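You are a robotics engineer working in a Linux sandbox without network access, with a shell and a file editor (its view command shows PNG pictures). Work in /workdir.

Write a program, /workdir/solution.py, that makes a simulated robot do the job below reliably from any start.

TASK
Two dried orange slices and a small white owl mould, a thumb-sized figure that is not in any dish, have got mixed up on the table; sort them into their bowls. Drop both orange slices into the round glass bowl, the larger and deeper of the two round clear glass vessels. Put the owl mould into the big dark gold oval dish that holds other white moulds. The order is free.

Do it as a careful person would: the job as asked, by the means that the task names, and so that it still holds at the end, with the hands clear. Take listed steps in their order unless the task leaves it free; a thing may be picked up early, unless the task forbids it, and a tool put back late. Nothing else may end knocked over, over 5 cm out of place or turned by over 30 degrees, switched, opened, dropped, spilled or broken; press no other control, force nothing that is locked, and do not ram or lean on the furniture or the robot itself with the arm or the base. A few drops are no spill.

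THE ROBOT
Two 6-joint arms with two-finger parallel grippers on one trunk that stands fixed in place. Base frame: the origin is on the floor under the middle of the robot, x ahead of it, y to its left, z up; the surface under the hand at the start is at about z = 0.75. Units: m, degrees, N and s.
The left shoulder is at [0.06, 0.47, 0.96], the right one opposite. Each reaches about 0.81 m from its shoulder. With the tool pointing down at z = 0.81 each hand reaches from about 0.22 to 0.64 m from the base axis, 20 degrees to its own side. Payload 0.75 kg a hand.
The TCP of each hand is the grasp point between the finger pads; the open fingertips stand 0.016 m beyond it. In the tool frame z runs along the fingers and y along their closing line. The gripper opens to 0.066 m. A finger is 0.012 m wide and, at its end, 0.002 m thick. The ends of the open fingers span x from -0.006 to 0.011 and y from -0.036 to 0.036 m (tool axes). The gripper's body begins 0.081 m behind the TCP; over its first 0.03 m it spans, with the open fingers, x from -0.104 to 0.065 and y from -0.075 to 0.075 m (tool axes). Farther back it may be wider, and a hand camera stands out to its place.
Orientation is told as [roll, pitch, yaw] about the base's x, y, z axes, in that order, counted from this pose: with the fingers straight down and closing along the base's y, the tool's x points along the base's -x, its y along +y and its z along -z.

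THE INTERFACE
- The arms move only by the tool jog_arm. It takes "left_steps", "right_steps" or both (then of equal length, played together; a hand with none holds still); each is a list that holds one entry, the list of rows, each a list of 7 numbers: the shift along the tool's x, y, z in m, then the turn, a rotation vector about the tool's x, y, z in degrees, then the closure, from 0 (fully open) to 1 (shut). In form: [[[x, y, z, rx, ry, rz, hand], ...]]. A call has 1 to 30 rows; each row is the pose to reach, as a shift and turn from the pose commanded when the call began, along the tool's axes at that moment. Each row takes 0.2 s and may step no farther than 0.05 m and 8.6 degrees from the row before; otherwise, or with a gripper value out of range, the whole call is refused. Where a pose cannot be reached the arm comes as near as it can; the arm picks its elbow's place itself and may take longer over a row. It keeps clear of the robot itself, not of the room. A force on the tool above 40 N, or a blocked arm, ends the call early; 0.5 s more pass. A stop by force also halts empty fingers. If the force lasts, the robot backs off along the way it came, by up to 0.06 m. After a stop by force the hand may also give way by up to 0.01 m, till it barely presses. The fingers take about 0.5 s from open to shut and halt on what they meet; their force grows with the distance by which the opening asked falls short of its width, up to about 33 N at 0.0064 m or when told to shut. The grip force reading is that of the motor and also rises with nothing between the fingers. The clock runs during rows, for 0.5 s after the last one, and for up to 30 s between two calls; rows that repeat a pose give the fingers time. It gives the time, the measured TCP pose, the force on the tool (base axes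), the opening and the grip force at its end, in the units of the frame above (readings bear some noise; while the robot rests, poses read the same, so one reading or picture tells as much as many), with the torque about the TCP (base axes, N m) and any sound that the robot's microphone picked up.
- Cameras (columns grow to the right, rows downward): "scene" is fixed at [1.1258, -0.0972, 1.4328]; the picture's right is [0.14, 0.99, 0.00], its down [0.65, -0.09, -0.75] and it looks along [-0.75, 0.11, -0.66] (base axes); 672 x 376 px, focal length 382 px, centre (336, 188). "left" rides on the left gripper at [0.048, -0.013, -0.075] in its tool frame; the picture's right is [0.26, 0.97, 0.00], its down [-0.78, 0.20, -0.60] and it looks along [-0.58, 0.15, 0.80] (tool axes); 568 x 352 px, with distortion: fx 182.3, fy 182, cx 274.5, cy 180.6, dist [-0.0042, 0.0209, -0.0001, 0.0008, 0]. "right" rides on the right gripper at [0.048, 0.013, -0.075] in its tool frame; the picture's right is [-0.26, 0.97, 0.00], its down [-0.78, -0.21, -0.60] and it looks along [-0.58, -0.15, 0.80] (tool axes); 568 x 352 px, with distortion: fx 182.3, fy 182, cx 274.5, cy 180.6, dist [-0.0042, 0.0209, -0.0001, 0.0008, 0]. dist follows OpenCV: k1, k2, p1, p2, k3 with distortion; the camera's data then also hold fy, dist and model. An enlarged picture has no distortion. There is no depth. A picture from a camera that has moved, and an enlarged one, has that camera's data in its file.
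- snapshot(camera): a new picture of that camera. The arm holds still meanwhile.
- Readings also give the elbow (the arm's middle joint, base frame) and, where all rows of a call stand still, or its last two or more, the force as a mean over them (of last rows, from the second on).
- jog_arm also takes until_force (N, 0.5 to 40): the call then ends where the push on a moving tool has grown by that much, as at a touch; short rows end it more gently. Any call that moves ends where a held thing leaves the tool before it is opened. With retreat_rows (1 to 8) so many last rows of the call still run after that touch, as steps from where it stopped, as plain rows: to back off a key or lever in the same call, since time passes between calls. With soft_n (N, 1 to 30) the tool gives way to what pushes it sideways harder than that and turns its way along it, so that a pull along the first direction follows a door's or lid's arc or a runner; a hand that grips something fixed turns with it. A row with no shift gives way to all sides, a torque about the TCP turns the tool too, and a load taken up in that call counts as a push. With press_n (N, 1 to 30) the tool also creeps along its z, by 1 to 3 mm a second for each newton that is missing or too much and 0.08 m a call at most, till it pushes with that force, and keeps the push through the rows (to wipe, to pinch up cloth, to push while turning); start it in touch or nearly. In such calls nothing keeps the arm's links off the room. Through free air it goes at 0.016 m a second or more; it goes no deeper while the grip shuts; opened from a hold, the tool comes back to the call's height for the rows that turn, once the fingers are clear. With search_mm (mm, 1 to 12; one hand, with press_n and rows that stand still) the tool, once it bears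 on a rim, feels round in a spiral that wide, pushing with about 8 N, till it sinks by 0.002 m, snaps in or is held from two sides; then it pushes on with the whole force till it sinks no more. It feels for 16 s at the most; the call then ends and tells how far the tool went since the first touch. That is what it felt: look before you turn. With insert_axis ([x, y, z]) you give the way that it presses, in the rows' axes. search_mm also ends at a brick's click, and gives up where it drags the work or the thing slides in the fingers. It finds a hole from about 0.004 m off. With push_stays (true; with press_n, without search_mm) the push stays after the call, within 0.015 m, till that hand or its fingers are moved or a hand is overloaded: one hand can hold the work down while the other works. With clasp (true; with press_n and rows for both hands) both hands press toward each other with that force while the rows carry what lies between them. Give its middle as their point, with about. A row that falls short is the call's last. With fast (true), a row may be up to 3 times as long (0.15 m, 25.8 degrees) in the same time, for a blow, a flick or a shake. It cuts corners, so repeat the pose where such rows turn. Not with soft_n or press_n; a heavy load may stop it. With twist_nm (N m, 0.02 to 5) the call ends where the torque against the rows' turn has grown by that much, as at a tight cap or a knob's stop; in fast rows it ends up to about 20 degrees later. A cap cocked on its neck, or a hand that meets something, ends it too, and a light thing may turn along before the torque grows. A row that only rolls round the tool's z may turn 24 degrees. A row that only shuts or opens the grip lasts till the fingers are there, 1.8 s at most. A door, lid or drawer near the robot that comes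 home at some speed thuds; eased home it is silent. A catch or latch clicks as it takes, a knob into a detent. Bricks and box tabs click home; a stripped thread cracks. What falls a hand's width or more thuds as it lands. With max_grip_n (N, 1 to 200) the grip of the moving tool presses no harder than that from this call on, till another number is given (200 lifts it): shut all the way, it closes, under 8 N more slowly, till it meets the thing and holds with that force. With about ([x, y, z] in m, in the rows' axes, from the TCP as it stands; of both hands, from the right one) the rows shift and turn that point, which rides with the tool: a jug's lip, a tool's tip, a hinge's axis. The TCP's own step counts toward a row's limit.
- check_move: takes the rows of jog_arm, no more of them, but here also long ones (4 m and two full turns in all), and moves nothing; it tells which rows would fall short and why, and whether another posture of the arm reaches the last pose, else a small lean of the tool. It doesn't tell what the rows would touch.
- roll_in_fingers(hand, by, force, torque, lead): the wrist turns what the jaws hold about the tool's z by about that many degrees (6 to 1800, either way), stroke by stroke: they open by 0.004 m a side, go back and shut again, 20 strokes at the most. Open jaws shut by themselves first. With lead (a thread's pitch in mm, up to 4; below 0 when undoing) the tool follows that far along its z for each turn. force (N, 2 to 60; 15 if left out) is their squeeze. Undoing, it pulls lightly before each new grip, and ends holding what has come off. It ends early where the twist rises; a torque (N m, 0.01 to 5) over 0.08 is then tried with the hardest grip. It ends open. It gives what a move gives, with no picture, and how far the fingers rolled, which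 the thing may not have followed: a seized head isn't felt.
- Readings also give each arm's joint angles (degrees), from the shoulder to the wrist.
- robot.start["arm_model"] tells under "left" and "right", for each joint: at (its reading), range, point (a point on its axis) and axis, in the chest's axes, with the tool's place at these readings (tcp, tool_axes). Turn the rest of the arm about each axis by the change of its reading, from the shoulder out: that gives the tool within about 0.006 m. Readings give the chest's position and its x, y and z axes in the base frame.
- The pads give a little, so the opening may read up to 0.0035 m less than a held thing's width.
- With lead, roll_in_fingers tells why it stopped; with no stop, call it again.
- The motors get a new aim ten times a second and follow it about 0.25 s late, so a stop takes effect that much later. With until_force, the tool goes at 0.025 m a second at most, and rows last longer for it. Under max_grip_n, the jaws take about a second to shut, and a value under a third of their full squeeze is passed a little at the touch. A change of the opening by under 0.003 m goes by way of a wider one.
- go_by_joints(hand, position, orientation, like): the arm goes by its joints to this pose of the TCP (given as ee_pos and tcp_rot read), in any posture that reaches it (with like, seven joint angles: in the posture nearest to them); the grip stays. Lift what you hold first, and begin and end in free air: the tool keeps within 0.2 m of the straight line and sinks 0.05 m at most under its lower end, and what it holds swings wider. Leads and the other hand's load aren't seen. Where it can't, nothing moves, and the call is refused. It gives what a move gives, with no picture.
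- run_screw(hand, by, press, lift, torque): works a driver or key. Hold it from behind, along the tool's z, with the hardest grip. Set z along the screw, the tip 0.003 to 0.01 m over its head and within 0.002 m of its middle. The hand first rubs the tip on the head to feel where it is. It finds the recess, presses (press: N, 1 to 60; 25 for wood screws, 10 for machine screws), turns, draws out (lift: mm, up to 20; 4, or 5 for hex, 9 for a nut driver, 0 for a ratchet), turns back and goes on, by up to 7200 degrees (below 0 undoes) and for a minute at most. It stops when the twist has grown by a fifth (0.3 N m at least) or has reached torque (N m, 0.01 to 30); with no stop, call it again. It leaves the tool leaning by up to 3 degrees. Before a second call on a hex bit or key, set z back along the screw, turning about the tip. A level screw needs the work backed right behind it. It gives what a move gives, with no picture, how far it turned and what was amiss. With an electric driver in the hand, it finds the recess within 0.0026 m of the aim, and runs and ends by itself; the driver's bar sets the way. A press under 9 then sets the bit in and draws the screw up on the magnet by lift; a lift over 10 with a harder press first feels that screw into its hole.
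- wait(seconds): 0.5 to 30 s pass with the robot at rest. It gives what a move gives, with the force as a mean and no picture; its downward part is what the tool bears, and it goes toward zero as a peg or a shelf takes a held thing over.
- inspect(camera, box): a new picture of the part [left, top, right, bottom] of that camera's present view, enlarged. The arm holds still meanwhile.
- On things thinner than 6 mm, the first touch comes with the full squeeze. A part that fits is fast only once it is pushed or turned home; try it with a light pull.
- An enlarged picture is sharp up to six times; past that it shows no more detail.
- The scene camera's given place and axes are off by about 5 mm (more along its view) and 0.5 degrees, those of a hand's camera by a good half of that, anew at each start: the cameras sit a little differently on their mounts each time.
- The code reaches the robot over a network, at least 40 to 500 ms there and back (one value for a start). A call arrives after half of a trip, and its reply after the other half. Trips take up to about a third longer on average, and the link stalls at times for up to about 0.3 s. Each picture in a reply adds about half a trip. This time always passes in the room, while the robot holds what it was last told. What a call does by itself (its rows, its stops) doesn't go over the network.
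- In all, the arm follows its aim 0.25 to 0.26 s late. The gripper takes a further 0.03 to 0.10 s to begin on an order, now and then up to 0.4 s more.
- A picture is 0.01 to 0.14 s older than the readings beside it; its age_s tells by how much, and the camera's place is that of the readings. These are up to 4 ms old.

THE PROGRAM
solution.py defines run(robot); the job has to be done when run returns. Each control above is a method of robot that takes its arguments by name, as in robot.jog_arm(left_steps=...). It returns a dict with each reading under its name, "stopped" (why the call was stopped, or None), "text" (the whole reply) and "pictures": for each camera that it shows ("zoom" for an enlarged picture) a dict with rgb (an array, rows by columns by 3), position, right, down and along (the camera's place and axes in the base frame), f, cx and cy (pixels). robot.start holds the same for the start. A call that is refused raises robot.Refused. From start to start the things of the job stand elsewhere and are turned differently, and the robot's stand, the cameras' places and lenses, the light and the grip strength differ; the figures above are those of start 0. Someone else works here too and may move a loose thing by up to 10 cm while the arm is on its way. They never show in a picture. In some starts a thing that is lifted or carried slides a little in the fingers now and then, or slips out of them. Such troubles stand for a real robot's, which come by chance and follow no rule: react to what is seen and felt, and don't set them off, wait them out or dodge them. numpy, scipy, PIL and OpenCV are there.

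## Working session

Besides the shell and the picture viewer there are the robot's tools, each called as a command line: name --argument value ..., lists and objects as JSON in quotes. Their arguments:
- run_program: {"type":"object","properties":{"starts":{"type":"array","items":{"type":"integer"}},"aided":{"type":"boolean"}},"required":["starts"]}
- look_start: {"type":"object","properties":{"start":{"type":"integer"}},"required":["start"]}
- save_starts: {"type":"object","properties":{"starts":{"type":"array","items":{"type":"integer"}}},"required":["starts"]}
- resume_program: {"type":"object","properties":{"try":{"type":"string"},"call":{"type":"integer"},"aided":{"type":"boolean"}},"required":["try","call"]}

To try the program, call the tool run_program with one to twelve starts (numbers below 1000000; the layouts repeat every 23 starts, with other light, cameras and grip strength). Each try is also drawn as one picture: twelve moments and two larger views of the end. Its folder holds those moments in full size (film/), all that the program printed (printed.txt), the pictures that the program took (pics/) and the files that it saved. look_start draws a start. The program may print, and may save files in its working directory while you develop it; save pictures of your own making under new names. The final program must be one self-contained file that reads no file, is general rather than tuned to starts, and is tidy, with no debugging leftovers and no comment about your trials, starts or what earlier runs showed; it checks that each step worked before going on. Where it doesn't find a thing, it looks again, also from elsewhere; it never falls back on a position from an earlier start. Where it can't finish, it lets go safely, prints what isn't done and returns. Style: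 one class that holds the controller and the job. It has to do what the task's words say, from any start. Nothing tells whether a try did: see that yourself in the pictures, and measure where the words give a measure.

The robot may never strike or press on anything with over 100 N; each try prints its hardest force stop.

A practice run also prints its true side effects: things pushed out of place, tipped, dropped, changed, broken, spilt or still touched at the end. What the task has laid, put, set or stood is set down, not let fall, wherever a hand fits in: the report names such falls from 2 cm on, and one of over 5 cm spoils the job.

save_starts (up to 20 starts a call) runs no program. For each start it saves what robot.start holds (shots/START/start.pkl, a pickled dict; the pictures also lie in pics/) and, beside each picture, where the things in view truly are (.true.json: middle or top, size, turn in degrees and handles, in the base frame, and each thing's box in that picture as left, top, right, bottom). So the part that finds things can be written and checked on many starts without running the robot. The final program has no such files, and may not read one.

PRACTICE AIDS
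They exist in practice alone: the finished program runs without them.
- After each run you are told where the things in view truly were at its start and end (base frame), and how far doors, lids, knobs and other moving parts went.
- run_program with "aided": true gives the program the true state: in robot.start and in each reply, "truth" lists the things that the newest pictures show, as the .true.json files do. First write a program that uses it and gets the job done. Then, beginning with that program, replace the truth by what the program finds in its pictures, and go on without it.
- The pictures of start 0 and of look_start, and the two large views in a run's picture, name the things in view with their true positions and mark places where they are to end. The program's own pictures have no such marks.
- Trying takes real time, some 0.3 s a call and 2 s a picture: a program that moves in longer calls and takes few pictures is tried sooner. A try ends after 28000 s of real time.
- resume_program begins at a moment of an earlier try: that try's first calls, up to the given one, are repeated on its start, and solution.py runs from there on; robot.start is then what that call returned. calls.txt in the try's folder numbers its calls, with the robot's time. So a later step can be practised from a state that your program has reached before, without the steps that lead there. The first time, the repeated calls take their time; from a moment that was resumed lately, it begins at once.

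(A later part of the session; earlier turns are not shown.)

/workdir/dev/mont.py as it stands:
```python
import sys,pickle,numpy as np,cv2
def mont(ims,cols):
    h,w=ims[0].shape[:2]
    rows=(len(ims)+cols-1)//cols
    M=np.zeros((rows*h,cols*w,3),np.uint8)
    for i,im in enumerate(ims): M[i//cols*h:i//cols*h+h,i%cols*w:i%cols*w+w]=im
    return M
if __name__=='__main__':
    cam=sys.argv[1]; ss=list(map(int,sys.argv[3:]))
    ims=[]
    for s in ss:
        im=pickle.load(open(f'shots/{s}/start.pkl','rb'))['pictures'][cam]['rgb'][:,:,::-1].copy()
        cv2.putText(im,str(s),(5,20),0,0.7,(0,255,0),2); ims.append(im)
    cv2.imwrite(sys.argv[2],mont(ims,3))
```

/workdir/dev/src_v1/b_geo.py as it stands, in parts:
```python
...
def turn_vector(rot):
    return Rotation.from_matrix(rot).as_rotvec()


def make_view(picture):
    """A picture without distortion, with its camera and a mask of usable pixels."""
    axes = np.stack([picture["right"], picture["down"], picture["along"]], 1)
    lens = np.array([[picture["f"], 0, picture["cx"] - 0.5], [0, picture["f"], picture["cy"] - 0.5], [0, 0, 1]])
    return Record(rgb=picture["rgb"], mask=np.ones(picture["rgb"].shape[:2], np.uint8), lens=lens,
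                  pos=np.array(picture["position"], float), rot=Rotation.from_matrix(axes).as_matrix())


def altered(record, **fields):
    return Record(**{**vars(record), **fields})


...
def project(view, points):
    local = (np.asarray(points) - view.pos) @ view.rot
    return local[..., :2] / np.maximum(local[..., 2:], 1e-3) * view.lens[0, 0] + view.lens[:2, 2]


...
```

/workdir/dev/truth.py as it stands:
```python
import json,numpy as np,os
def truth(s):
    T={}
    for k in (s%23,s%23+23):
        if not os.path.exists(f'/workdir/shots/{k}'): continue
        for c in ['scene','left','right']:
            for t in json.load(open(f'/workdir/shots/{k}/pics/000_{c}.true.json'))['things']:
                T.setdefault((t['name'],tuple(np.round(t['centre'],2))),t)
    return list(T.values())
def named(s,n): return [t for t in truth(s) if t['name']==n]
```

run_program --starts '[0,1,2,3,4,5,6,7,8,9,10,11]'

```text
start 0: the program ran to its end; ended at 4 s after 6 calls; force stops 0; side effects: none; picture: runs/015_start0/film.png
truly, at the start (base frame, m): owl mould middle [0.305, 0.016, 0.779], turned -7.0 degrees; oval dish middle [0.667, 0.134, 0.77], turned -100.0 degrees; dried orange slice middle [0.385, 0.033, 0.753], turned -4.0 degrees; round glass bowl middle [0.523, -0.226, 0.787], turned 76.0 degrees; dried orange slice middle [0.334, -0.043, 0.753], turned 176.0 degrees; tealight glass middle [0.503, -0.34, 0.764], turned -90.0 degrees; taper candle middle [0.663, -0.103, 0.962], turned -90.0 degrees; pipette middle [0.444, -0.088, 0.758], turned 33.0 degrees; paper cup middle [0.492, 0.089, 0.796], turned 108.0 degrees; fragrance bottle cap middle [0.517, 0.154, 0.806], turned -98.0 degrees; wooden wick holder middle [0.448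, -0.065, 0.752], turned 38.0 degrees; place mat middle [0.427, -0.051, 0.751], turned -90.0 degrees; square glass middle [0.46, 0.0, 0.78], turned -93.0 degrees; fragrance bottle middle [0.517, 0.154, 0.78], turned -98.0 degrees; candlestick middle [0.663, -0.103, 0.818], turned -60.0 degrees; paper towel middle [0.371, 0.344, 0.751], its own corners [[0.262, 0.233, 0.754], [0.478, 0.231, 0.753], [0.48, 0.456, 0.757], [0.264, 0.458, 0.754]], 100% lying open
truly, at the end (base frame, m): owl mould middle [0.305, 0.016, 0.779], turned -7.0 degrees; oval dish middle [0.667, 0.134, 0.77], turned -100.0 degrees; dried orange slice middle [0.385, 0.033, 0.753], turned -4.0 degrees; round glass bowl middle [0.523, -0.226, 0.787], turned 76.0 degrees; dried orange slice middle [0.334, -0.043, 0.753], turned 176.0 degrees; tealight glass middle [0.503, -0.34, 0.764], turned -90.0 degrees; taper candle middle [0.663, -0.103, 0.962], turned -90.0 degrees; pipette middle [0.444, -0.088, 0.758], turned 33.0 degrees; paper cup middle [0.492, 0.089, 0.796], turned 108.0 degrees; fragrance bottle cap middle [0.517, 0.154, 0.806], turned -98.0 degrees; wooden wick holder middle [0.448, -0.065, 0.752], turned 38.0 degrees; place mat middle [0.427, -0.051, 0.751], turned -90.0 degrees; square glass middle [0.46, 0.0, 0.78], turned -93.0 degrees; fragrance bottle middle [0.517, 0.154, 0.78], turned -98.0 degrees; candlestick middle [0.663, -0.103, 0.818], turned -60.0 degrees; paper towel middle [0.371, 0.344, 0.751], its own corners [[0.262, 0.233, 0.754], [0.478, 0.231, 0.753], [0.48, 0.456, 0.757], [0.264, 0.458, 0.754]], 100% lying open

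start 1: the program ran to its end; ended at 3 s after 6 calls; force stops 0; side effects: none; picture: runs/015_start1/film.png
truly, at the start (base frame, m): owl mould middle [0.32, 0.044, 0.779], turned -65.0 degrees; oval dish middle [0.589, 0.283, 0.77], turned -55.0 degrees; dried orange slice middle [0.461, -0.041, 0.753], turned -137.0 degrees; round glass bowl middle [0.611, -0.209, 0.787], turned 141.0 degrees; dried orange slice middle [0.385, -0.028, 0.753], turned 78.0 degrees; fragrance bottle cap middle [0.469, 0.191, 0.806], turned -53.0 degrees; paper cup middle [0.497, 0.128, 0.796], turned 153.0 degrees; fragrance bottle middle [0.469, 0.191, 0.78], turned -53.0 degrees; paper towel middle [0.231, 0.223, 0.751], its own corners [[0.233, 0.068, 0.754], [0.387, 0.219, 0.753], [0.229, 0.378, 0.757], [0.075, 0.228, 0.754]], 100% lying open; paper towel middle [0.23, 0.238, 0.75], its own corners [[0.289, 0.094, 0.75], [0.371, 0.303, 0.75], [0.171, 0.382, 0.752], [0.089, 0.173, 0.748]], 100% lying open; square glass middle [0.537, 0.042, 0.78], turned -48.0 degrees; place mat middle [0.55, -0.017, 0.751], turned -45.0 degrees; pipette middle [0.588, -0.031, 0.758], turned 78.0 degrees; long candle wick middle [0.6, 0.082, 0.757], turned -40.0 degrees; wooden wick holder middle [0.575, -0.012, 0.752], turned 83.0 degrees; leaf mould middle [0.631, 0.228, 0.755], turned -5.0 degrees
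truly, at the end (base frame, m): owl mould middle [0.32, 0.044, 0.779], turned -65.0 degrees; oval dish middle [0.589, 0.283, 0.77], turned -55.0 degrees; dried orange slice middle [0.461, -0.041, 0.753], turned -137.0 degrees; round glass bowl middle [0.611, -0.209, 0.787], turned 141.0 degrees; dried orange slice middle [0.385, -0.028, 0.753], turned 78.0 degrees; fragrance bottle cap middle [0.469, 0.191, 0.806], turned -53.0 degrees; paper cup middle [0.497, 0.128, 0.796], turned 153.0 degrees; fragrance bottle middle [0.469, 0.191, 0.78], turned -53.0 degrees; paper towel middle [0.231, 0.223, 0.751], its own corners [[0.233, 0.068, 0.754], [0.387, 0.219, 0.753], [0.229, 0.378, 0.757], [0.075, 0.228, 0.754]], 100% lying open; paper towel middle [0.23, 0.238, 0.75], its own corners [[0.289, 0.094, 0.75], [0.371, 0.303, 0.75], [0.171, 0.382, 0.752], [0.089, 0.173, 0.748]], 100% lying open; square glass middle [0.537, 0.042, 0.78], turned -48.0 degrees; place mat middle [0.55, -0.017, 0.751], turned -45.0 degrees; pipette middle [0.588, -0.031, 0.758], turned 78.0 degrees; long candle wick middle [0.6, 0.082, 0.757], turned -40.0 degrees; wooden wick holder middle [0.575, -0.012, 0.752], turned 83.0 degrees; leaf mould middle [0.631, 0.228, 0.755], turned -5.0 degrees

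start 2: the program ran to its end; ended at 3 s after 6 calls; force stops 0; side effects: none; picture: runs/015_start2/film.png
truly, at the start (base frame, m): owl mould middle [0.244, 0.052, 0.779], turned 97.0 degrees; oval dish middle [0.617, 0.084, 0.77], turned -100.0 degrees; dried orange slice middle [0.246, -0.074, 0.753], turned 67.0 degrees; round glass bowl middle [0.458, -0.274, 0.787], turned -1.0 degrees; dried orange slice middle [0.249, -0.145, 0.753], turned -19.0 degrees; fragrance bottle cap middle [0.467, 0.104, 0.806], turned -98.0 degrees; paper cup middle [0.442, 0.039, 0.796], turned 108.0 degrees; fragrance bottle middle [0.467, 0.104, 0.78], turned -98.0 degrees; taper candle middle [0.613, -0.153, 0.962], turned -90.0 degrees; square glass middle [0.41, -0.05, 0.78], turned -93.0 degrees; paper towel middle [0.321, 0.294, 0.751], its own corners [[0.212, 0.183, 0.754], [0.428, 0.181, 0.753], [0.43, 0.406, 0.757], [0.214, 0.408, 0.754]], 100% lying open; paper towel middle [0.331, 0.305, 0.75], its own corners [[0.271, 0.162, 0.75], [0.477, 0.252, 0.75], [0.391, 0.449, 0.752], [0.185, 0.359, 0.748]], 100% lying open; tealight glass middle [0.453, -0.39, 0.764], turned -90.0 degrees; long candle wick middle [0.482, -0.066, 0.757], turned -85.0 degrees; place mat middle [0.377, -0.101, 0.751], turned -90.0 degrees; pipette middle [0.394, -0.138, 0.758], turned 33.0 degrees
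truly, at the end (base frame, m): owl mould middle [0.244, 0.052, 0.779], turned 97.0 degrees; oval dish middle [0.617, 0.084, 0.77], turned -100.0 degrees; dried orange slice middle [0.246, -0.074, 0.753], turned 67.0 degrees; round glass bowl middle [0.458, -0.274, 0.787], turned -1.0 degrees; dried orange slice middle [0.249, -0.145, 0.753], turned -19.0 degrees; fragrance bottle cap middle [0.467, 0.104, 0.806], turned -98.0 degrees; paper cup middle [0.442, 0.039, 0.796], turned 108.0 degrees; fragrance bottle middle [0.467, 0.104, 0.78], turned -98.0 degrees; taper candle middle [0.613, -0.153, 0.962], turned -90.0 degrees; square glass middle [0.41, -0.05, 0.78], turned -93.0 degrees; paper towel middle [0.321, 0.294, 0.751], its own corners [[0.212, 0.183, 0.754], [0.428, 0.181, 0.753], [0.43, 0.406, 0.757], [0.214, 0.408, 0.754]], 100% lying open; paper towel middle [0.331, 0.305, 0.75], its own corners [[0.271, 0.162, 0.75], [0.477, 0.252, 0.75], [0.391, 0.449, 0.752], [0.185, 0.359, 0.748]], 100% lying open; tealight glass middle [0.453, -0.39, 0.764], turned -90.0 degrees; long candle wick middle [0.482, -0.066, 0.757], turned -85.0 degrees; place mat middle [0.377, -0.101, 0.751], turned -90.0 degrees; pipette middle [0.394, -0.138, 0.758], turned 33.0 degrees

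start 3: the program ran to its end; ended at 3 s after 6 calls; force stops 0; side effects: none; picture: runs/015_start3/film.png
truly, at the start (base frame, m): owl mould middle [0.368, 0.112, 0.779], turned 96.0 degrees; oval dish middle [0.667, 0.184, 0.77], turned -100.0 degrees; dried orange slice middle [0.313, -0.047, 0.753], turned 62.0 degrees; round glass bowl middle [0.345, -0.172, 0.787], turned 160.0 degrees; dried orange slice middle [0.331, 0.024, 0.753], turned -132.0 degrees; paper cup middle [0.492, 0.139, 0.796], turned 108.0 degrees; square glass middle [0.46, 0.05, 0.78], turned -93.0 degrees; fragrance bottle cap middle [0.517, 0.204, 0.806], turned -98.0 degrees; pipette middle [0.444, -0.038, 0.758], turned 33.0 degrees; fragrance bottle middle [0.517, 0.204, 0.78], turned -98.0 degrees; place mat middle [0.427, -0.001, 0.751], turned -90.0 degrees; wooden wick holder middle [0.448, -0.015, 0.752], turned 38.0 degrees; taper candle middle [0.663, -0.053, 0.962], turned -90.0 degrees; long candle wick middle [0.532, 0.034, 0.757], turned -85.0 degrees; paper towel middle [0.371, 0.394, 0.751], its own corners [[0.262, 0.283, 0.754], [0.478, 0.281, 0.753], [0.48, 0.505, 0.757], [0.264, 0.508, 0.754]], 100% lying open; tealight glass middle [0.503, -0.29, 0.764], turned -90.0 degrees
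truly, at the end (base frame, m): owl mould middle [0.368, 0.112, 0.779], turned 96.0 degrees; oval dish middle [0.667, 0.184, 0.77], turned -100.0 degrees; dried orange slice middle [0.313, -0.047, 0.753], turned 62.0 degrees; round glass bowl middle [0.345, -0.172, 0.787], turned 160.0 degrees; dried orange slice middle [0.331, 0.024, 0.753], turned -132.0 degrees; paper cup middle [0.492, 0.139, 0.796], turned 108.0 degrees; square glass middle [0.46, 0.05, 0.78], turned -93.0 degrees; fragrance bottle cap middle [0.517, 0.204, 0.806], turned -98.0 degrees; pipette middle [0.444, -0.038, 0.758], turned 33.0 degrees; fragrance bottle middle [0.517, 0.204, 0.78], turned -98.0 degrees; place mat middle [0.427, -0.001, 0.751], turned -90.0 degrees; wooden wick holder middle [0.448, -0.015, 0.752], turned 38.0 degrees; taper candle middle [0.663, -0.053, 0.962], turned -90.0 degrees; long candle wick middle [0.532, 0.034, 0.757], turned -85.0 degrees; paper towel middle [0.371, 0.394, 0.751], its own corners [[0.262, 0.283, 0.754], [0.478, 0.281, 0.753], [0.48, 0.505, 0.757], [0.264, 0.508, 0.754]], 100% lying open; tealight glass middle [0.503, -0.29, 0.764], turned -90.0 degrees

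start 4: the program ran to its end; ended at 3 s after 6 calls; force stops 0; side effects: none; picture: runs/015_start4/film.png
truly, at the start (base frame, m): owl mould middle [0.221, 0.149, 0.779], turned -122.0 degrees; oval dish middle [0.567, 0.134, 0.77], turned -100.0 degrees; dried orange slice middle [0.292, 0.024, 0.753], turned 173.0 degrees; round glass bowl middle [0.276, -0.228, 0.787], turned -83.0 degrees; dried orange slice middle [0.23, -0.133, 0.753], turned -99.0 degrees; paper cup middle [0.392, 0.089, 0.796], turned 108.0 degrees; fragrance bottle cap middle [0.417, 0.154, 0.806], turned -98.0 degrees; taper candle middle [0.563, -0.103, 0.962], turned -90.0 degrees; fragrance bottle middle [0.417, 0.154, 0.78], turned -98.0 degrees; square glass middle [0.359, 0.0, 0.78], turned -93.0 degrees; pipette middle [0.344, -0.088, 0.758], turned 33.0 degrees; long candle wick middle [0.432, -0.016, 0.757], turned -85.0 degrees; wooden wick holder middle [0.348, -0.065, 0.752], turned 38.0 degrees; place mat middle [0.327, -0.051, 0.751], turned -90.0 degrees; leaf mould middle [0.558, 0.065, 0.755], turned -50.0 degrees; candlestick middle [0.563, -0.103, 0.818], turned -60.0 degrees
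truly, at the end (base frame, m): owl mould middle [0.221, 0.149, 0.779], turned -122.0 degrees; oval dish middle [0.567, 0.134, 0.77], turned -100.0 degrees; dried orange slice middle [0.292, 0.024, 0.753], turned 173.0 degrees; round glass bowl middle [0.276, -0.228, 0.787], turned -83.0 degrees; dried orange slice middle [0.23, -0.133, 0.753], turned -99.0 degrees; paper cup middle [0.392, 0.089, 0.796], turned 108.0 degrees; fragrance bottle cap middle [0.417, 0.154, 0.806], turned -98.0 degrees; taper candle middle [0.563, -0.103, 0.962], turned -90.0 degrees; fragrance bottle middle [0.417, 0.154, 0.78], turned -98.0 degrees; square glass middle [0.359, 0.0, 0.78], turned -93.0 degrees; pipette middle [0.344, -0.088, 0.758], turned 33.0 degrees; long candle wick middle [0.432, -0.016, 0.757], turned -85.0 degrees; wooden wick holder middle [0.348, -0.065, 0.752], turned 38.0 degrees; place mat middle [0.327, -0.051, 0.751], turned -90.0 degrees; leaf mould middle [0.558, 0.065, 0.755], turned -50.0 degrees; candlestick middle [0.563, -0.103, 0.818], turned -60.0 degrees

start 5: the program ran to its end; ended at 4 s after 6 calls; force stops 0; side effects: none; picture: runs/015_start5/film.png
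truly, at the start (base frame, m): owl mould middle [0.261, 0.166, 0.779], turned 139.0 degrees; oval dish middle [0.617, 0.184, 0.77], turned -100.0 degrees; dried orange slice middle [0.324, 0.087, 0.753], turned -24.0 degrees; round glass bowl middle [0.297, -0.165, 0.787], turned 3.0 degrees; dried orange slice middle [0.282, -0.072, 0.753], turned 24.0 degrees; pipette middle [0.394, -0.038, 0.758], turned 33.0 degrees; paper cup middle [0.442, 0.139, 0.796], turned 108.0 degrees; fragrance bottle cap middle [0.467, 0.204, 0.806], turned -98.0 degrees; place mat middle [0.377, -0.001, 0.751], turned -90.0 degrees; wooden wick holder middle [0.398, -0.015, 0.752], turned 38.0 degrees; taper candle middle [0.613, -0.053, 0.962], turned -90.0 degrees; square glass middle [0.409, 0.05, 0.78], turned -93.0 degrees; fragrance bottle middle [0.467, 0.204, 0.78], turned -98.0 degrees; tealight glass middle [0.453, -0.29, 0.764], turned -90.0 degrees; paper towel middle [0.321, 0.394, 0.751], its own corners [[0.212, 0.283, 0.754], [0.428, 0.281, 0.753], [0.43, 0.506, 0.757], [0.214, 0.508, 0.754]], 100% lying open; long candle wick middle [0.482, 0.034, 0.757], turned -85.0 degrees
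truly, at the end (base frame, m): owl mould middle [0.261, 0.166, 0.779], turned 139.0 degrees; oval dish middle [0.617, 0.184, 0.77], turned -100.0 degrees; dried orange slice middle [0.324, 0.087, 0.753], turned -24.0 degrees; round glass bowl middle [0.297, -0.165, 0.787], turned 3.0 degrees; dried orange slice middle [0.282, -0.072, 0.753], turned 24.0 degrees; pipette middle [0.394, -0.038, 0.758], turned 33.0 degrees; paper cup middle [0.442, 0.139, 0.796], turned 108.0 degrees; fragrance bottle cap middle [0.467, 0.204, 0.806], turned -98.0 degrees; place mat middle [0.377, -0.001, 0.751], turned -90.0 degrees; wooden wick holder middle [0.398, -0.015, 0.752], turned 38.0 degrees; taper candle middle [0.613, -0.053, 0.962], turned -90.0 degrees; square glass middle [0.409, 0.05, 0.78], turned -93.0 degrees; fragrance bottle middle [0.467, 0.204, 0.78], turned -98.0 degrees; tealight glass middle [0.453, -0.29, 0.764], turned -90.0 degrees; paper towel middle [0.321, 0.394, 0.751], its own corners [[0.212, 0.283, 0.754], [0.428, 0.281, 0.753], [0.43, 0.506, 0.757], [0.214, 0.508, 0.754]], 100% lying open; long candle wick middle [0.482, 0.034, 0.757], turned -85.0 degrees

start 6: the program ran to its end; ended at 5 s after 6 calls; force stops 0; side effects: none; picture: runs/015_start6/film.png
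truly, at the start (base frame, m): owl mould middle [0.401, 0.205, 0.779], turned 150.0 degrees; oval dish middle [0.667, 0.184, 0.77], turned -100.0 degrees; dried orange slice middle [0.323, 0.07, 0.753], turned 162.0 degrees; round glass bowl middle [0.404, -0.178, 0.787], turned -53.0 degrees; dried orange slice middle [0.307, -0.075, 0.753], turned 7.0 degrees; pipette middle [0.444, -0.038, 0.758], turned 33.0 degrees; place mat middle [0.427, -0.001, 0.751], turned -90.0 degrees; wooden wick holder middle [0.448, -0.015, 0.752], turned 38.0 degrees; paper cup middle [0.492, 0.139, 0.796], turned 108.0 degrees; square glass middle [0.46, 0.05, 0.78], turned -93.0 degrees; fragrance bottle cap middle [0.517, 0.204, 0.806], turned -98.0 degrees; taper candle middle [0.663, -0.053, 0.962], turned -90.0 degrees; fragrance bottle middle [0.517, 0.204, 0.78], turned -98.0 degrees; long candle wick middle [0.532, 0.034, 0.757], turned -85.0 degrees; tealight glass middle [0.503, -0.29, 0.764], turned -90.0 degrees; paper towel middle [0.371, 0.394, 0.751], its own corners [[0.262, 0.283, 0.754], [0.478, 0.281, 0.753], [0.48, 0.505, 0.757], [0.264, 0.508, 0.754]], 100% lying open
truly, at the end (base frame, m): owl mould middle [0.401, 0.205, 0.779], turned 150.0 degrees; oval dish middle [0.667, 0.184, 0.77], turned -100.0 degrees; dried orange slice middle [0.323, 0.07, 0.753], turned 162.0 degrees; round glass bowl middle [0.404, -0.178, 0.787], turned -53.0 degrees; dried orange slice middle [0.307, -0.075, 0.753], turned 7.0 degrees; pipette middle [0.444, -0.038, 0.758], turned 33.0 degrees; place mat middle [0.427, -0.001, 0.751], turned -90.0 degrees; wooden wick holder middle [0.448, -0.015, 0.752], turned 38.0 degrees; paper cup middle [0.492, 0.139, 0.796],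 turned 108.0 degrees; square glass middle [0.46, 0.05, 0.78], turned -93.0 degrees; fragrance bottle cap middle [0.517, 0.204, 0.806], turned -98.0 degrees; taper candle middle [0.663, -0.053, 0.962], turned -90.0 degrees; fragrance bottle middle [0.517, 0.204, 0.78], turned -98.0 degrees; long candle wick middle [0.532, 0.034, 0.757], turned -85.0 degrees; tealight glass middle [0.503, -0.29, 0.764], turned -90.0 degrees; paper towel middle [0.371, 0.394, 0.751], its own corners [[0.262, 0.283, 0.754], [0.478, 0.281, 0.753], [0.48, 0.505, 0.757], [0.264, 0.508, 0.754]], 100% lying open

start 7: the program ran to its end; ended at 4 s after 6 calls; force stops 0; side effects: none; picture: runs/015_start7/film.png
truly, at the start (base frame, m): owl mould middle [0.397, 0.167, 0.779], turned 157.0 degrees; oval dish middle [0.667, 0.184, 0.77], turned -100.0 degrees; dried orange slice middle [0.303, 0.203, 0.753], turned 26.0 degrees; round glass bowl middle [0.342, -0.161, 0.787], turned 177.0 degrees; dried orange slice middle [0.299, -0.048, 0.753], turned -105.0 degrees; pipette middle [0.444, -0.038, 0.758], turned 33.0 degrees; place mat middle [0.427, -0.001, 0.751], turned -90.0 degrees; wooden wick holder middle [0.448, -0.015, 0.752], turned 38.0 degrees; square glass middle [0.46, 0.05, 0.78], turned -93.0 degrees; fragrance bottle cap middle [0.517, 0.204, 0.806], turned -98.0 degrees; paper cup middle [0.492, 0.139, 0.796], turned 108.0 degrees; fragrance bottle middle [0.517, 0.204, 0.78], turned -98.0 degrees; taper candle middle [0.663, -0.053, 0.962], turned -90.0 degrees; paper towel middle [0.371, 0.394, 0.751], its own corners [[0.262, 0.283, 0.754], [0.478, 0.281, 0.753], [0.48, 0.505, 0.757], [0.264, 0.508, 0.754]], 100% lying open; paper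 towel middle [0.381, 0.405, 0.75], its own corners [[0.321, 0.262, 0.75], [0.527, 0.352, 0.75], [0.441, 0.549, 0.752], [0.235, 0.459, 0.748]], 100% lying open; long candle wick middle [0.532, 0.034, 0.757], turned -85.0 degrees
truly, at the end (base frame, m): owl mould middle [0.397, 0.167, 0.779], turned 157.0 degrees; oval dish middle [0.667, 0.184, 0.77], turned -100.0 degrees; dried orange slice middle [0.303, 0.203, 0.753], turned 26.0 degrees; round glass bowl middle [0.342, -0.161, 0.787], turned 177.0 degrees; dried orange slice middle [0.299, -0.048, 0.753], turned -105.0 degrees; pipette middle [0.444, -0.038, 0.758], turned 33.0 degrees; place mat middle [0.427, -0.001, 0.751], turned -90.0 degrees; wooden wick holder middle [0.448, -0.015, 0.752], turned 38.0 degrees; square glass middle [0.46, 0.05, 0.78], turned -93.0 degrees; fragrance bottle cap middle [0.517, 0.204, 0.806], turned -98.0 degrees; paper cup middle [0.492, 0.139, 0.796], turned 108.0 degrees; fragrance bottle middle [0.517, 0.204, 0.78], turned -98.0 degrees; taper candle middle [0.663, -0.053, 0.962], turned -90.0 degrees; paper towel middle [0.371, 0.394, 0.751], its own corners [[0.262, 0.283, 0.754], [0.478, 0.281, 0.753], [0.48, 0.505, 0.757], [0.264, 0.508, 0.754]], 100% lying open; paper towel middle [0.381, 0.405, 0.75], its own corners [[0.321, 0.262, 0.75], [0.527, 0.352, 0.75], [0.441, 0.549, 0.752], [0.235, 0.459, 0.748]], 100% lying open; long candle wick middle [0.532, 0.034, 0.757], turned -85.0 degrees

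start 8: the program ran to its end; ended at 6 s after 6 calls; force stops 0; side effects: none; picture: runs/015_start8/film.png
truly, at the start (base frame, m): owl mould middle [0.517, 0.24, 0.778], turned -58.0 degrees; oval dish middle [0.717, 0.184, 0.77], turned -100.0 degrees; dried orange slice middle [0.457, 0.184, 0.753], turned 27.0 degrees; round glass bowl middle [0.408, -0.156, 0.787], turned 78.0 degrees; dried orange slice middle [0.359, -0.049, 0.753], turned 170.0 degrees; pipette middle [0.494, -0.038, 0.758], turned 33.0 degrees; place mat middle [0.477, -0.001, 0.751], turned -90.0 degrees; wooden wick holder middle [0.498, -0.015, 0.752], turned 38.0 degrees; square glass middle [0.51, 0.05, 0.78], turned -93.0 degrees; tealight glass middle [0.553, -0.29, 0.764], turned -90.0 degrees; paper cup middle [0.542, 0.139, 0.796], turned 108.0 degrees; taper candle middle [0.713, -0.053, 0.962], turned -90.0 degrees; long candle wick middle [0.582, 0.034, 0.757], turned -85.0 degrees; fragrance bottle cap middle [0.567, 0.204, 0.806], turned -98.0 degrees; fragrance bottle middle [0.567, 0.204, 0.78], turned -98.0 degrees; paper towel middle [0.421, 0.394, 0.751], its own corners [[0.312, 0.283, 0.754], [0.528, 0.281, 0.753], [0.53, 0.505, 0.757], [0.314, 0.508, 0.754]], 100% lying open
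truly, at the end (base frame, m): owl mould middle [0.517, 0.24, 0.778], turned -58.0 degrees; oval dish middle [0.717, 0.184, 0.77], turned -100.0 degrees; dried orange slice middle [0.457, 0.184, 0.753], turned 27.0 degrees; round glass bowl middle [0.408, -0.156, 0.787], turned 78.0 degrees; dried orange slice middle [0.359, -0.049, 0.753], turned 170.0 degrees; pipette middle [0.494, -0.038, 0.758], turned 33.0 degrees; place mat middle [0.477, -0.001, 0.751], turned -90.0 degrees; wooden wick holder middle [0.498, -0.015, 0.752], turned 38.0 degrees; square glass middle [0.51, 0.05, 0.78], turned -93.0 degrees; tealight glass middle [0.553, -0.29, 0.764], turned -90.0 degrees; paper cup middle [0.542, 0.139, 0.796], turned 108.0 degrees; taper candle middle [0.713, -0.053, 0.962], turned -90.0 degrees; fragrance bottle cap middle [0.567, 0.204, 0.806], turned -98.0 degrees; fragrance bottle middle [0.567, 0.204, 0.78], turned -98.0 degrees; paper towel middle [0.421, 0.394, 0.751], its own corners [[0.312, 0.283, 0.754], [0.528, 0.281, 0.753], [0.53, 0.505, 0.757], [0.314, 0.508, 0.754]], 100% lying open; paper towel middle [0.431, 0.405, 0.75], its own corners [[0.371, 0.262, 0.75], [0.577, 0.352, 0.75], [0.491, 0.549, 0.752], [0.285, 0.459, 0.748]], 100% lying open

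start 9: the program ran to its end; ended at 3 s after 6 calls; force stops 0; side effects: none; picture: runs/015_start9/film.png
truly, at the start (base frame, m): owl mould middle [0.405, 0.134, 0.779], turned 97.0 degrees; oval dish middle [0.667, 0.134, 0.77], turned -100.0 degrees; dried orange slice middle [0.403, 0.07, 0.753], turned 11.0 degrees; round glass bowl middle [0.523, -0.234, 0.787], turned -163.0 degrees; dried orange slice middle [0.342, -0.21, 0.753], turned 58.0 degrees; pipette middle [0.444, -0.088, 0.758], turned 33.0 degrees; paper cup middle [0.492, 0.089, 0.796], turned 108.0 degrees; place mat middle [0.427, -0.051, 0.751], turned -90.0 degrees; wooden wick holder middle [0.448, -0.065, 0.752], turned 38.0 degrees; fragrance bottle cap middle [0.517, 0.154, 0.806], turned -98.0 degrees; square glass middle [0.46, 0.0, 0.78], turned -93.0 degrees; taper candle middle [0.663, -0.103, 0.962], turned -90.0 degrees; fragrance bottle middle [0.517, 0.154, 0.78], turned -98.0 degrees; tealight glass middle [0.503, -0.34, 0.764], turned -90.0 degrees; paper towel middle [0.371, 0.344, 0.751], its own corners [[0.262, 0.233, 0.754], [0.478, 0.231, 0.753], [0.48, 0.455, 0.757], [0.264, 0.458, 0.754]], 100% lying open; paper towel middle [0.381, 0.355, 0.75], its own corners [[0.321, 0.212, 0.75], [0.527, 0.302, 0.75], [0.441, 0.499, 0.752], [0.235, 0.409, 0.748]], 100% lying open
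truly, at the end (base frame, m): owl mould middle [0.405, 0.134, 0.779], turned 97.0 degrees; oval dish middle [0.667, 0.134, 0.77], turned -100.0 degrees; dried orange slice middle [0.403, 0.07, 0.753], turned 11.0 degrees; round glass bowl middle [0.523, -0.234, 0.787], turned -163.0 degrees; dried orange slice middle [0.342, -0.21, 0.753], turned 58.0 degrees; pipette middle [0.444, -0.088, 0.758], turned 33.0 degrees; paper cup middle [0.492, 0.089, 0.796], turned 108.0 degrees; place mat middle [0.427, -0.051, 0.751], turned -90.0 degrees; wooden wick holder middle [0.448, -0.065, 0.752], turned 38.0 degrees; fragrance bottle cap middle [0.517, 0.154, 0.806], turned -98.0 degrees; square glass middle [0.46, 0.0, 0.78], turned -93.0 degrees; taper candle middle [0.663, -0.103, 0.962], turned -90.0 degrees; fragrance bottle middle [0.517, 0.154, 0.78], turned -98.0 degrees; tealight glass middle [0.503, -0.34, 0.764], turned -90.0 degrees; paper towel middle [0.371, 0.344, 0.751], its own corners [[0.262, 0.233, 0.754], [0.478, 0.231, 0.753], [0.48, 0.455, 0.757], [0.264, 0.458, 0.754]], 100% lying open; paper towel middle [0.381, 0.355, 0.75], its own corners [[0.321, 0.212, 0.75], [0.527, 0.302, 0.75], [0.441, 0.499, 0.752], [0.235, 0.409, 0.748]], 100% lying open

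start 10: the program ran to its end; ended at 6 s after 6 calls; force stops 0; side effects: none; picture: runs/015_start10/film.png
truly, at the start (base frame, m): owl mould middle [0.337, 0.134, 0.779], turned -120.0 degrees; oval dish middle [0.667, 0.134, 0.77], turned -100.0 degrees; dried orange slice middle [0.332, 0.029, 0.753], turned 62.0 degrees; round glass bowl middle [0.388, -0.332, 0.786], turned -80.0 degrees; dried orange slice middle [0.337, -0.149, 0.753], turned 3.0 degrees; paper cup middle [0.492, 0.089, 0.796], turned 108.0 degrees; fragrance bottle cap middle [0.517, 0.154, 0.806], turned -98.0 degrees; square glass middle [0.46, 0.001, 0.78], turned -93.0 degrees; fragrance bottle middle [0.517, 0.154, 0.78], turned -98.0 degrees; pipette middle [0.444, -0.088, 0.758], turned 33.0 degrees; place mat middle [0.427, -0.051, 0.751], turned -90.0 degrees; taper candle middle [0.663, -0.103, 0.962], turned -90.0 degrees; wooden wick holder middle [0.448, -0.065, 0.752], turned 38.0 degrees; paper towel middle [0.371, 0.344, 0.751], its own corners [[0.262, 0.233, 0.754], [0.478, 0.231, 0.753], [0.48, 0.456, 0.757], [0.264, 0.458, 0.754]], 100% lying open; tealight glass middle [0.503, -0.34, 0.764], turned -90.0 degrees; long candle wick middle [0.532, -0.016, 0.757], turned -85.0 degrees
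truly, at the end (base frame, m): owl mould middle [0.337, 0.134, 0.779], turned -120.0 degrees; oval dish middle [0.667, 0.134, 0.77], turned -100.0 degrees; dried orange slice middle [0.332, 0.029, 0.753], turned 62.0 degrees; round glass bowl middle [0.388, -0.332, 0.786], turned -80.0 degrees; dried orange slice middle [0.337, -0.149, 0.753], turned 3.0 degrees; paper cup middle [0.492, 0.089, 0.796], turned 108.0 degrees; fragrance bottle cap middle [0.517, 0.154, 0.806], turned -98.0 degrees; square glass middle [0.46, 0.001, 0.78], turned -93.0 degrees; fragrance bottle middle [0.517, 0.154, 0.78], turned -98.0 degrees; pipette middle [0.444, -0.088, 0.758], turned 33.0 degrees; place mat middle [0.427, -0.051, 0.751], turned -90.0 degrees; taper candle middle [0.663, -0.103, 0.962], turned -90.0 degrees; wooden wick holder middle [0.448, -0.065, 0.752], turned 38.0 degrees; paper towel middle [0.371, 0.344, 0.751], its own corners [[0.262, 0.233, 0.754], [0.478, 0.231, 0.753], [0.48, 0.456, 0.757], [0.264, 0.458, 0.754]], 100% lying open; tealight glass middle [0.503, -0.34, 0.764], turned -90.0 degrees; long candle wick middle [0.532, -0.016, 0.757], turned -85.0 degrees

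start 11: the program ran to its end; ended at 3 s after 6 calls; force stops 0; side effects: none; picture: runs/015_start11/film.png
truly, at the start (base frame, m): owl mould middle [0.409, 0.164, 0.779], turned -179.0 degrees; oval dish middle [0.617, 0.134, 0.77], turned -100.0 degrees; dried orange slice middle [0.264, 0.022, 0.753], turned -66.0 degrees; round glass bowl middle [0.324, -0.204, 0.787], turned -104.0 degrees; dried orange slice middle [0.268, -0.095, 0.753], turned -25.0 degrees; paper cup middle [0.442, 0.089, 0.796], turned 108.0 degrees; fragrance bottle cap middle [0.467, 0.154, 0.806], turned -98.0 degrees; fragrance bottle middle [0.467, 0.154, 0.78], turned -98.0 degrees; square glass middle [0.41, 0.001, 0.78], turned -93.0 degrees; pipette middle [0.394, -0.088, 0.758], turned 33.0 degrees; place mat middle [0.377, -0.051, 0.751], turned -90.0 degrees; long candle wick middle [0.482, -0.016, 0.757], turned -85.0 degrees; wooden wick holder middle [0.398, -0.065, 0.752], turned 38.0 degrees; taper candle middle [0.613, -0.103, 0.962], turned -90.0 degrees; paper towel middle [0.321, 0.344, 0.751], its own corners [[0.212, 0.233, 0.754], [0.428, 0.231, 0.753], [0.43, 0.456, 0.757], [0.214, 0.458, 0.754]], 100% lying open; paper towel middle [0.331, 0.355, 0.75], its own corners [[0.271, 0.212, 0.75], [0.477, 0.302, 0.75], [0.391, 0.499, 0.752], [0.185, 0.409, 0.748]], 100% lying open
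truly, at the end (base frame, m): owl mould middle [0.409, 0.164, 0.779], turned -179.0 degrees; oval dish middle [0.617, 0.134, 0.77], turned -100.0 degrees; dried orange slice middle [0.264, 0.022, 0.753], turned -66.0 degrees; round glass bowl middle [0.324, -0.204, 0.787], turned -104.0 degrees; dried orange slice middle [0.268, -0.095, 0.753], turned -25.0 degrees; paper cup middle [0.442, 0.089, 0.796], turned 108.0 degrees; fragrance bottle cap middle [0.467, 0.154, 0.806], turned -98.0 degrees; fragrance bottle middle [0.467, 0.154, 0.78], turned -98.0 degrees; square glass middle [0.41, 0.001, 0.78], turned -93.0 degrees; pipette middle [0.394, -0.088, 0.758], turned 33.0 degrees; place mat middle [0.377, -0.051, 0.751], turned -90.0 degrees; long candle wick middle [0.482, -0.016, 0.757], turned -85.0 degrees; wooden wick holder middle [0.398, -0.065, 0.752], turned 38.0 degrees; taper candle middle [0.613, -0.103, 0.962], turned -90.0 degrees; paper towel middle [0.321, 0.344, 0.751], its own corners [[0.212, 0.233, 0.754], [0.428, 0.231, 0.753], [0.43, 0.456, 0.757], [0.214, 0.458, 0.754]], 100% lying open; paper towel middle [0.331, 0.355, 0.75], its own corners [[0.271, 0.212, 0.75], [0.477, 0.302, 0.75], [0.391, 0.499, 0.752], [0.185, 0.409, 0.748]], 100% lying open
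```

```bash
cd /workdir && cat > dev/f1.py <<'E'
exec(open('/workdir/dev/load.py').read())
def get(s):
    out=[]
    for e in pickle.load(open(f'/workdir/runs/015_start{s}/log.pkl','rb')):
        h=e['hand'];st=e['state'];v=make_view(e['pic'])
        p=np.array(st[h+'_ee_pos']);R=Rotation.from_euler('xyz',st[h+'_tcp_rot'],degrees=True).as_matrix()@DOWN
        v=altered(v,pos=(v.pos-p)@R,rot=R.T@v.rot)
        out.append((h,st[h+'_gripper_width'],v))
    return out
if __name__=='__main__':
    ims=[]
    for s in range(12):
        G=get(s)
        print(s,[(h,w,(v.pos*1000).round(1),round(v.lens[0,0])) for h,w,v in G[:2]],G[2][1],G[3][1])
        if s in (1,2,4):
            for h,w,v in G[:2]:
                im=(255*(v.rgb[:,:,::-1]/255.)**0.6).astype(np.uint8).copy()
                for sy in(-1,1):
                    for x in(-.006,.006):
                        for o in (0,.002):
                            cv2.circle(im,tuple(np.rint(project(v,np.array([x,sy*(w/2+o),.016]))).astype(int).tolist()),2,(0,255,0),-1)
                ims.append(im)
    cv2.imwrite('/workdir/dev/a.png',mont(ims,2))
E
python3 dev/f1.py
```

```text
0 [('left', 0.0662, array([ 48. , -13.2, -73.7]), 602), ('right', 0.066, array([ 48.5,  12.4, -74.3]), 602)] 0.0359 0.0362
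1 [('left', 0.0662, array([ 48.8, -13. , -73.2]), 602), ('right', 0.066, array([ 48.7,  13.6, -73.9]), 602)] 0.0361 0.0362
2 [('left', 0.066, array([ 48. , -13.6, -73.3]), 602), ('right', 0.0661, array([ 48.6,  12.5, -74. ]), 602)] 0.0361 0.0359
3 [('left', 0.0659, array([ 48.5, -12.3, -73.8]), 602), ('right', 0.0659, array([ 47.8,  12.9, -74.4]), 602)] 0.0359 0.0363
4 [('left', 0.0659, array([ 48.5, -12.6, -73.9]), 602), ('right', 0.066, array([ 48.4,  13.2, -74.4]), 602)] 0.0359 0.0361
5 [('left', 0.066, array([ 47.6, -12.4, -73.7]), 602), ('right', 0.0661, array([ 47.7,  12.5, -74. ]), 602)] 0.0359 0.036
6 [('left', 0.0661, array([ 48.6, -12.4, -73.5]), 602), ('right', 0.0662, array([ 47.6,  13.1, -74. ]), 602)] 0.036 0.036
7 [('left', 0.0659, array([ 47.9, -12.4, -73.2]), 602), ('right', 0.0661, array([ 47.4,  12.4, -74.1]), 602)] 0.0359 0.0363
8 [('left', 0.066, array([ 48. , -12.2, -73.7]), 602), ('right', 0.066, array([ 47.8,  12.6, -73.5]), 602)] 0.0361 0.0361
9 [('left', 0.0659, array([ 48.3, -13.1, -73.5]), 602), ('right', 0.066, array([ 48.9,  12.6, -74. ]), 602)] 0.0362 0.0359
10 [('left', 0.0662, array([ 47.6, -12.4, -73.3]), 602), ('right', 0.0657, array([ 47.6,  12.6, -74.1]), 602)] 0.0358 0.036
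11 [('left', 0.0659, array([ 48.4, -12.5, -73.1]), 602), ('right', 0.0659, array([ 47.4,  13. , -73.9]), 602)] 0.0361 0.0357
```

View /workdir/dev/a.png

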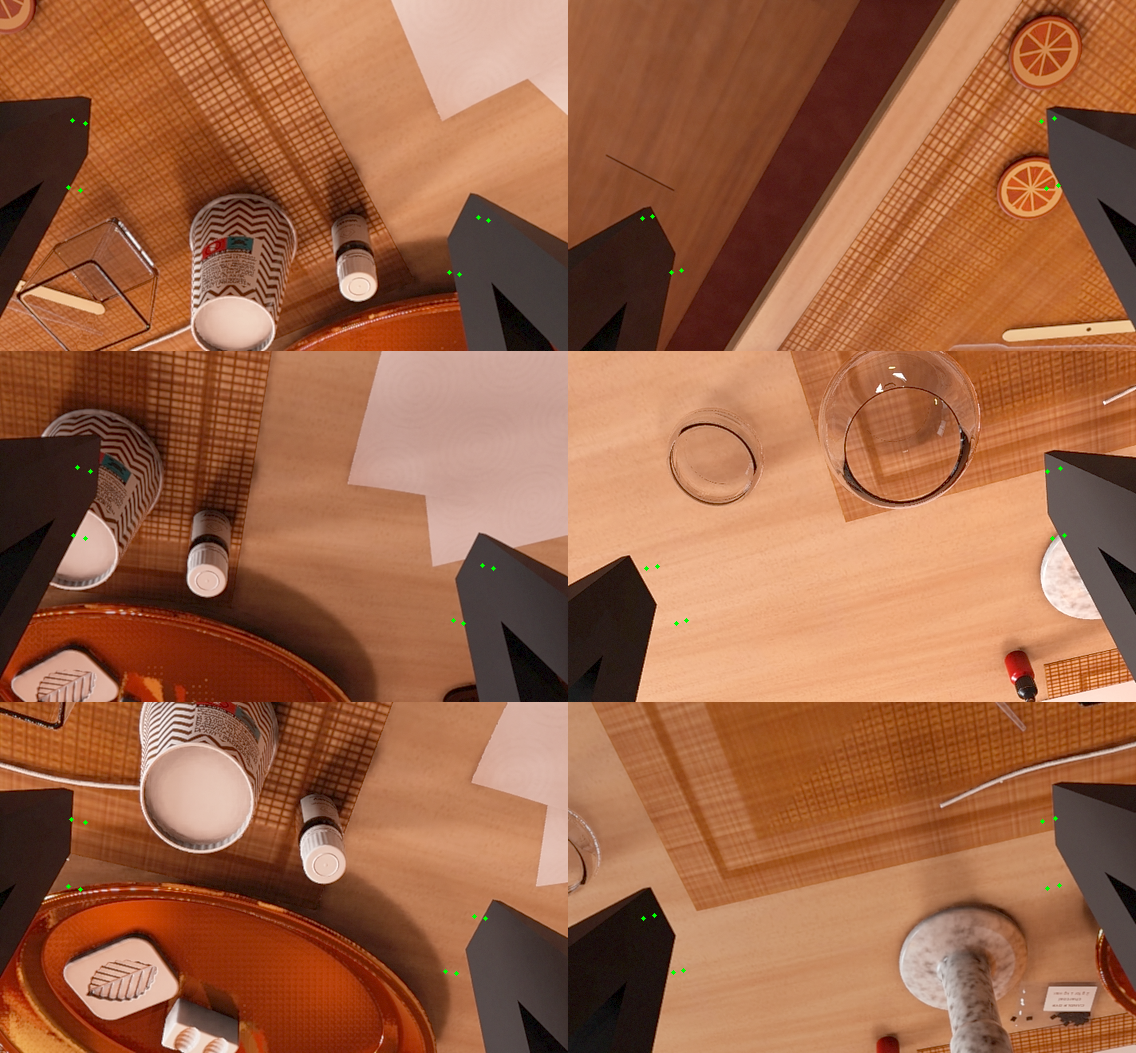

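```bash
cd /workdir && python3 - <<'E'
exec(open('/workdir/dev/load.py').read())
e=pickle.load(open('runs/015_start0/log.pkl','rb'))[0]
print(e['pic'].keys(), e['state'].keys()); print(e['state']['text'])
A={'left':[],'right':[]}
for s in range(40):
    st=pickle.load(open(f'shots/{s}/start.pkl','rb'))
    for h in SIDE:
        v=make_view(st['pictures'][h]);p=np.array(st[h+'_ee_pos']);R=Rotation.from_euler('xyz',st[h+'_tcp_rot'],degrees=True).as_matrix()@DOWN
        A[h].append(np.r_[(v.pos-p)@R*1000,np.degrees(turn_vector(R.T@v.rot)),v.lens[0,0],v.lens[:2,2]])
for h in A: print(h,np.mean(A[h],0),np.std(A[h],0))
E
cat runs/015_start0/pics/002_zoom.json; grep -rn "inspect" dev/ctl.py | head
```

```text
dict_keys(['position', 'right', 'down', 'along', 'f', 'cx', 'cy', 'age_s', 'rgb']) dict_keys(['stopped', 'text', 'time_s', 'left_ee_pos', 'left_tcp_rot', 'left_ft_force', 'left_mean force', 'left_torque', 'left_gripper_width', 'left_gripper_force', 'left_joint angles', 'left_elbow', 'right_ee_pos', 'right_tcp_rot', 'right_ft_force', 'right_mean force', 'right_torque', 'right_gripper_width', 'right_gripper_force', 'right_joint angles', 'right_elbow', "left joints allow a turn about the tool's z of", "right joints allow a turn about the tool's z of", 'chest position', 'chest axes'])
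time_s: 1.4
left_ee_pos: [0.3287, 0.1332, 1.0408]
left_tcp_rot: [0.5, 0.4, 0.0]
left_ft_force: [5.2, -7.1, 6.4]
left_mean force: [4.97, -6.35, 4.91]
left_torque: [0.36, 0.2, 0.05]
left_gripper_width: 0.0662
left_gripper_force: 0.1
left_joint angles: [51.4, 14.6, 0.0, 74.4, 0.0, 91.6, 51.3]
left_elbow: [0.1424, 0.3649, 1.2345]
right_ee_pos: [0.4213, -0.2391, 1.0085]
right_tcp_rot: [-0.4, 0.6, 0.0]
right_ft_force: [5.6, 3.8, 3.8]
right_mean force: [4.48, 3.5, 3.43]
right_torque: [-0.26, 0.26, -0.04]
right_gripper_width: 0.066
right_gripper_force: 0.0
right_joint angles: [32.6, 14.5, 0.0, 80.8, 0.0, 85.5, 32.6]
right_elbow: [0.1722, -0.3988, 1.2343]
left joints allow a turn about the tool's z of: [220.0, -120.0]
right joints allow a turn about the tool's z of: [140.0, -200.0]
chest position: [-0.0001, -0.0001, 0.9601]
chest axes: [[1.0, 0.0, 0.0], [0.0, 1.0, 0.0], [0.0, 0.0, 1.0]]
left [ 48.089 -12.786 -73.382 -31.178 -23.969  72.432 182.3   274.    180.1  ] [0.734 0.468 0.82  0.055 0.056 0.055 0.    0.    0.   ]
right [ 48.186  12.7   -74.074 -25.701 -33.344 100.792 182.3   274.    180.1  ] [0.496 0.486 0.217 0.068 0.057 0.059 0.    0.    0.   ]
{"position": [0.2812, 0.1194, 1.1147], "right": [-0.2552, 0.9668, 0.0104], "down": [0.7799, 0.1995, 0.5932], "along": [0.5715, 0.1595, -0.805], "f": 602.5, "cx": 282.5, "cy": 280.0, "age_s": 0.033}
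```

```bash
cd /workdir && cat > dev/f2.py <<'E'
exec(open('/workdir/dev/f1.py').read().split("if __name__")[0])
D=[(s,h,w,v) for s in range(12) for h,w,v in get(s)]
keys=[(s,h) for s in range(12) for h in SIDE]
def poly(m,w,sy):
    x0,x1,t,rx,ry,fx,fy,y0=m[:8]; L=12
    P=np.array([[x1+rx*L,y0+t+ry*L,16-L],[x1,y0+t,16],[x1,y0,16],[x0,y0,16],[x0+fx*L,y0+fy*L,16-L]])/1000
    P[:,1]=sy*(P[:,1]+w/2); return P
def samples(m,w):
    out=[];tan=[]
    for sy in(-1,1):
        P=poly(m,w,sy)
        for a,b,n in zip(P[:-1],P[1:],(10,1,10,10)):
            for f in (np.linspace(0.12,0.88,n) if n>1 else [0.5]):
                out.append(a+f*(b-a)); tan.append((b-a)*sy)
    return np.array(out),np.array(tan)
def pix(v,c,m,w):
    P,T=samples(m,w); vv=altered(v,pos=c/1000); p=project(vv,P); t=project(vv,P+0.01*T)-p; t/=np.linalg.norm(t,axis=1,keepdims=True)
    return p,t[:,::-1]*[-1,1]
imgs=[cv2.GaussianBlur(np.log(v.rgb[...,0].astype(np.float32)+10),(0,0),1.0) for *_,v in D]
lin=[cv2.GaussianBlur(v.rgb[...,0].astype(np.float32),(0,0),0.7) for *_,v in D]
m=np.array([-1,11,2,0.39,0.46,-0.39,0,0.])
def samp(im,p): return cv2.remap(im,p.astype(np.float32),None,cv2.INTER_LINEAR,borderValue=np.nan)
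C={}
for k in keys:
    c0=np.array([48,-13*SIDE[k[1]],-74.]); best=(-9,None)
    L=np.array(list(product(np.arange(-8,8.1,1),repeat=3)))
    sc=0
    for (s,h,w,v),im in zip(D,imgs):
        if (s,h)!=k: continue
        P,T=samples(m,w); p0,n=pix(v,c0,m,w)
        p=project(altered(v,pos=c0/1000),P[None]-L[:,None]/1000)
        sc=sc+np.nan_to_num(np.tanh((samp(im,p+4*n)-samp(im,p-4*n))/0.4)).mean(1)
    sg=1 if sc.max()>-sc.min() else -1
    C[k]=c0+L[(sg*sc).argmax()]; print(k,sg,(sg*sc).max().round(2),C[k])
for it,R in enumerate((8,5,3,3)):
    obs=[]
    for (s,h,w,v),im in zip(D,lin):
        p,n=pix(v,C[s,h],m,w); ds=np.arange(-R,R+.01,.25)
        prof=sg*(samp(im,p[:,None]+(ds[None,:,None]+1)*n[:,None])-samp(im,p[:,None]+(ds[None,:,None]-1)*n[:,None]))
        prof=np.nan_to_num(prof); j=prof.argmax(1); ok=prof.max(1)>8
        obs.append((p+ds[j][:,None]*n,n,ok))
    def res(x):
        mm=x[:8]; cs=x[8:].reshape(-1,3); r=[]
        for (s,h,w,v),(q,n,ok) in zip(D,obs):
            p=project(altered(v,pos=cs[keys.index((s,h))]/1000),samples(mm,w)[0]); r.append(((p-q)*n).sum(1)*ok)
        pri=(cs-[[48,-13*SIDE[h],-75] for s,h in keys])/3
        return np.concatenate(r+[pri.ravel()*0.7,[mm[6]*100]])
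    f=least_squares(res,np.r_[m,np.array([C[k] for k in keys]).ravel()],loss='soft_l1')
    m=f.x[:8]; C=dict(zip(keys,f.x[8:].reshape(-1,3))); print(m,np.median(np.abs(f.fun)),np.std(f.fun))
for k in keys: print(k,(C[k]-[48,-13*SIDE[k[1]],-75]).round(1))
pickle.dump((m,C),open('/workdir/dev/fing.pkl','wb'))
ims=[]
for s,h,w,v in D:
    if s in (2,4):
        im=(255*(v.rgb[:,:,::-1]/255.)**0.6).astype(np.uint8).copy()
        for p in pix(v,C[s,h],m,w)[0]: cv2.circle(im,tuple(np.rint(p).astype(int).tolist()),1,(0,255,0),-1)
        ims.append(im)
cv2.imwrite('/workdir/dev/a.png',mont(ims[:6],2))
E
time python3 dev/f2.py | tail -32
```

```text
(10, 'left') 1 1.11 [ 50. -12. -75.]
(10, 'right') 1 1.27 [ 53.  14. -74.]
(11, 'left') 1 1.15 [ 48. -13. -75.]
(11, 'right') 1 1.19 [ 49.  12. -71.]
[-2.429  9.419  0.571  0.249 -0.109 -0.624  0.134 -0.191] 0.7179287575288544 2.6843874188238868
[-1.14   9.247  1.32   0.308 -0.16  -0.601  0.146 -0.266] 0.3694304166451008 1.7060542062875397
[-1.188  8.802  1.634  0.337 -0.147 -0.426  0.11  -0.191] 0.41281662165223343 1.1570856355307373
[-1.537  8.583  1.751  0.319 -0.078 -0.351  0.097 -0.137] 0.395172659402322 1.1033523806707262
(0, 'left') [1.2 1.1 1.7]
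(0, 'right') [ 0.9 -0.3 -0. ]
(1, 'left') [ 1.6  0.8 -3.6]
(1, 'right') [ 1.  -0.2  1.8]
(2, 'left') [-1.3 -0.5 -5.4]
(2, 'right') [-2.2  0.8  5.4]
(3, 'left') [ 1.4  0.7 -1.1]
(3, 'right') [-1.   0.5  0.5]
(4, 'left') [-3.   1.5  6.1]
(4, 'right') [-2.5 -1.6  1. ]
(5, 'left') [ 1.   1.9 -2.5]
(5, 'right') [-0.5 -2.8 -0.6]
(6, 'left') [-3.7 -0.3  4.4]
(6, 'right') [ 1.9 -2.8 -2.8]
(7, 'left') [-0.3  2.1  0.9]
(7, 'right') [ 2.9 -2.8 -1.4]
(8, 'left') [-2.3  0.3  1.7]
(8, 'right') [-0.7 -0.6 -3.8]
(9, 'left') [ 3.8  2.9 -5. ]
(9, 'right') [-0.2  1.2  3.1]
(10, 'left') [ 2.2  0.7 -0.5]
(10, 'right') [1.  1.5 1.4]
(11, 'left') [ 0.1 -0.3 -0.7]
(11, 'right') [-1.4  0.3  0.2]
real	1m30.116s
user	1m34.668s
sys	0m0.437s
```

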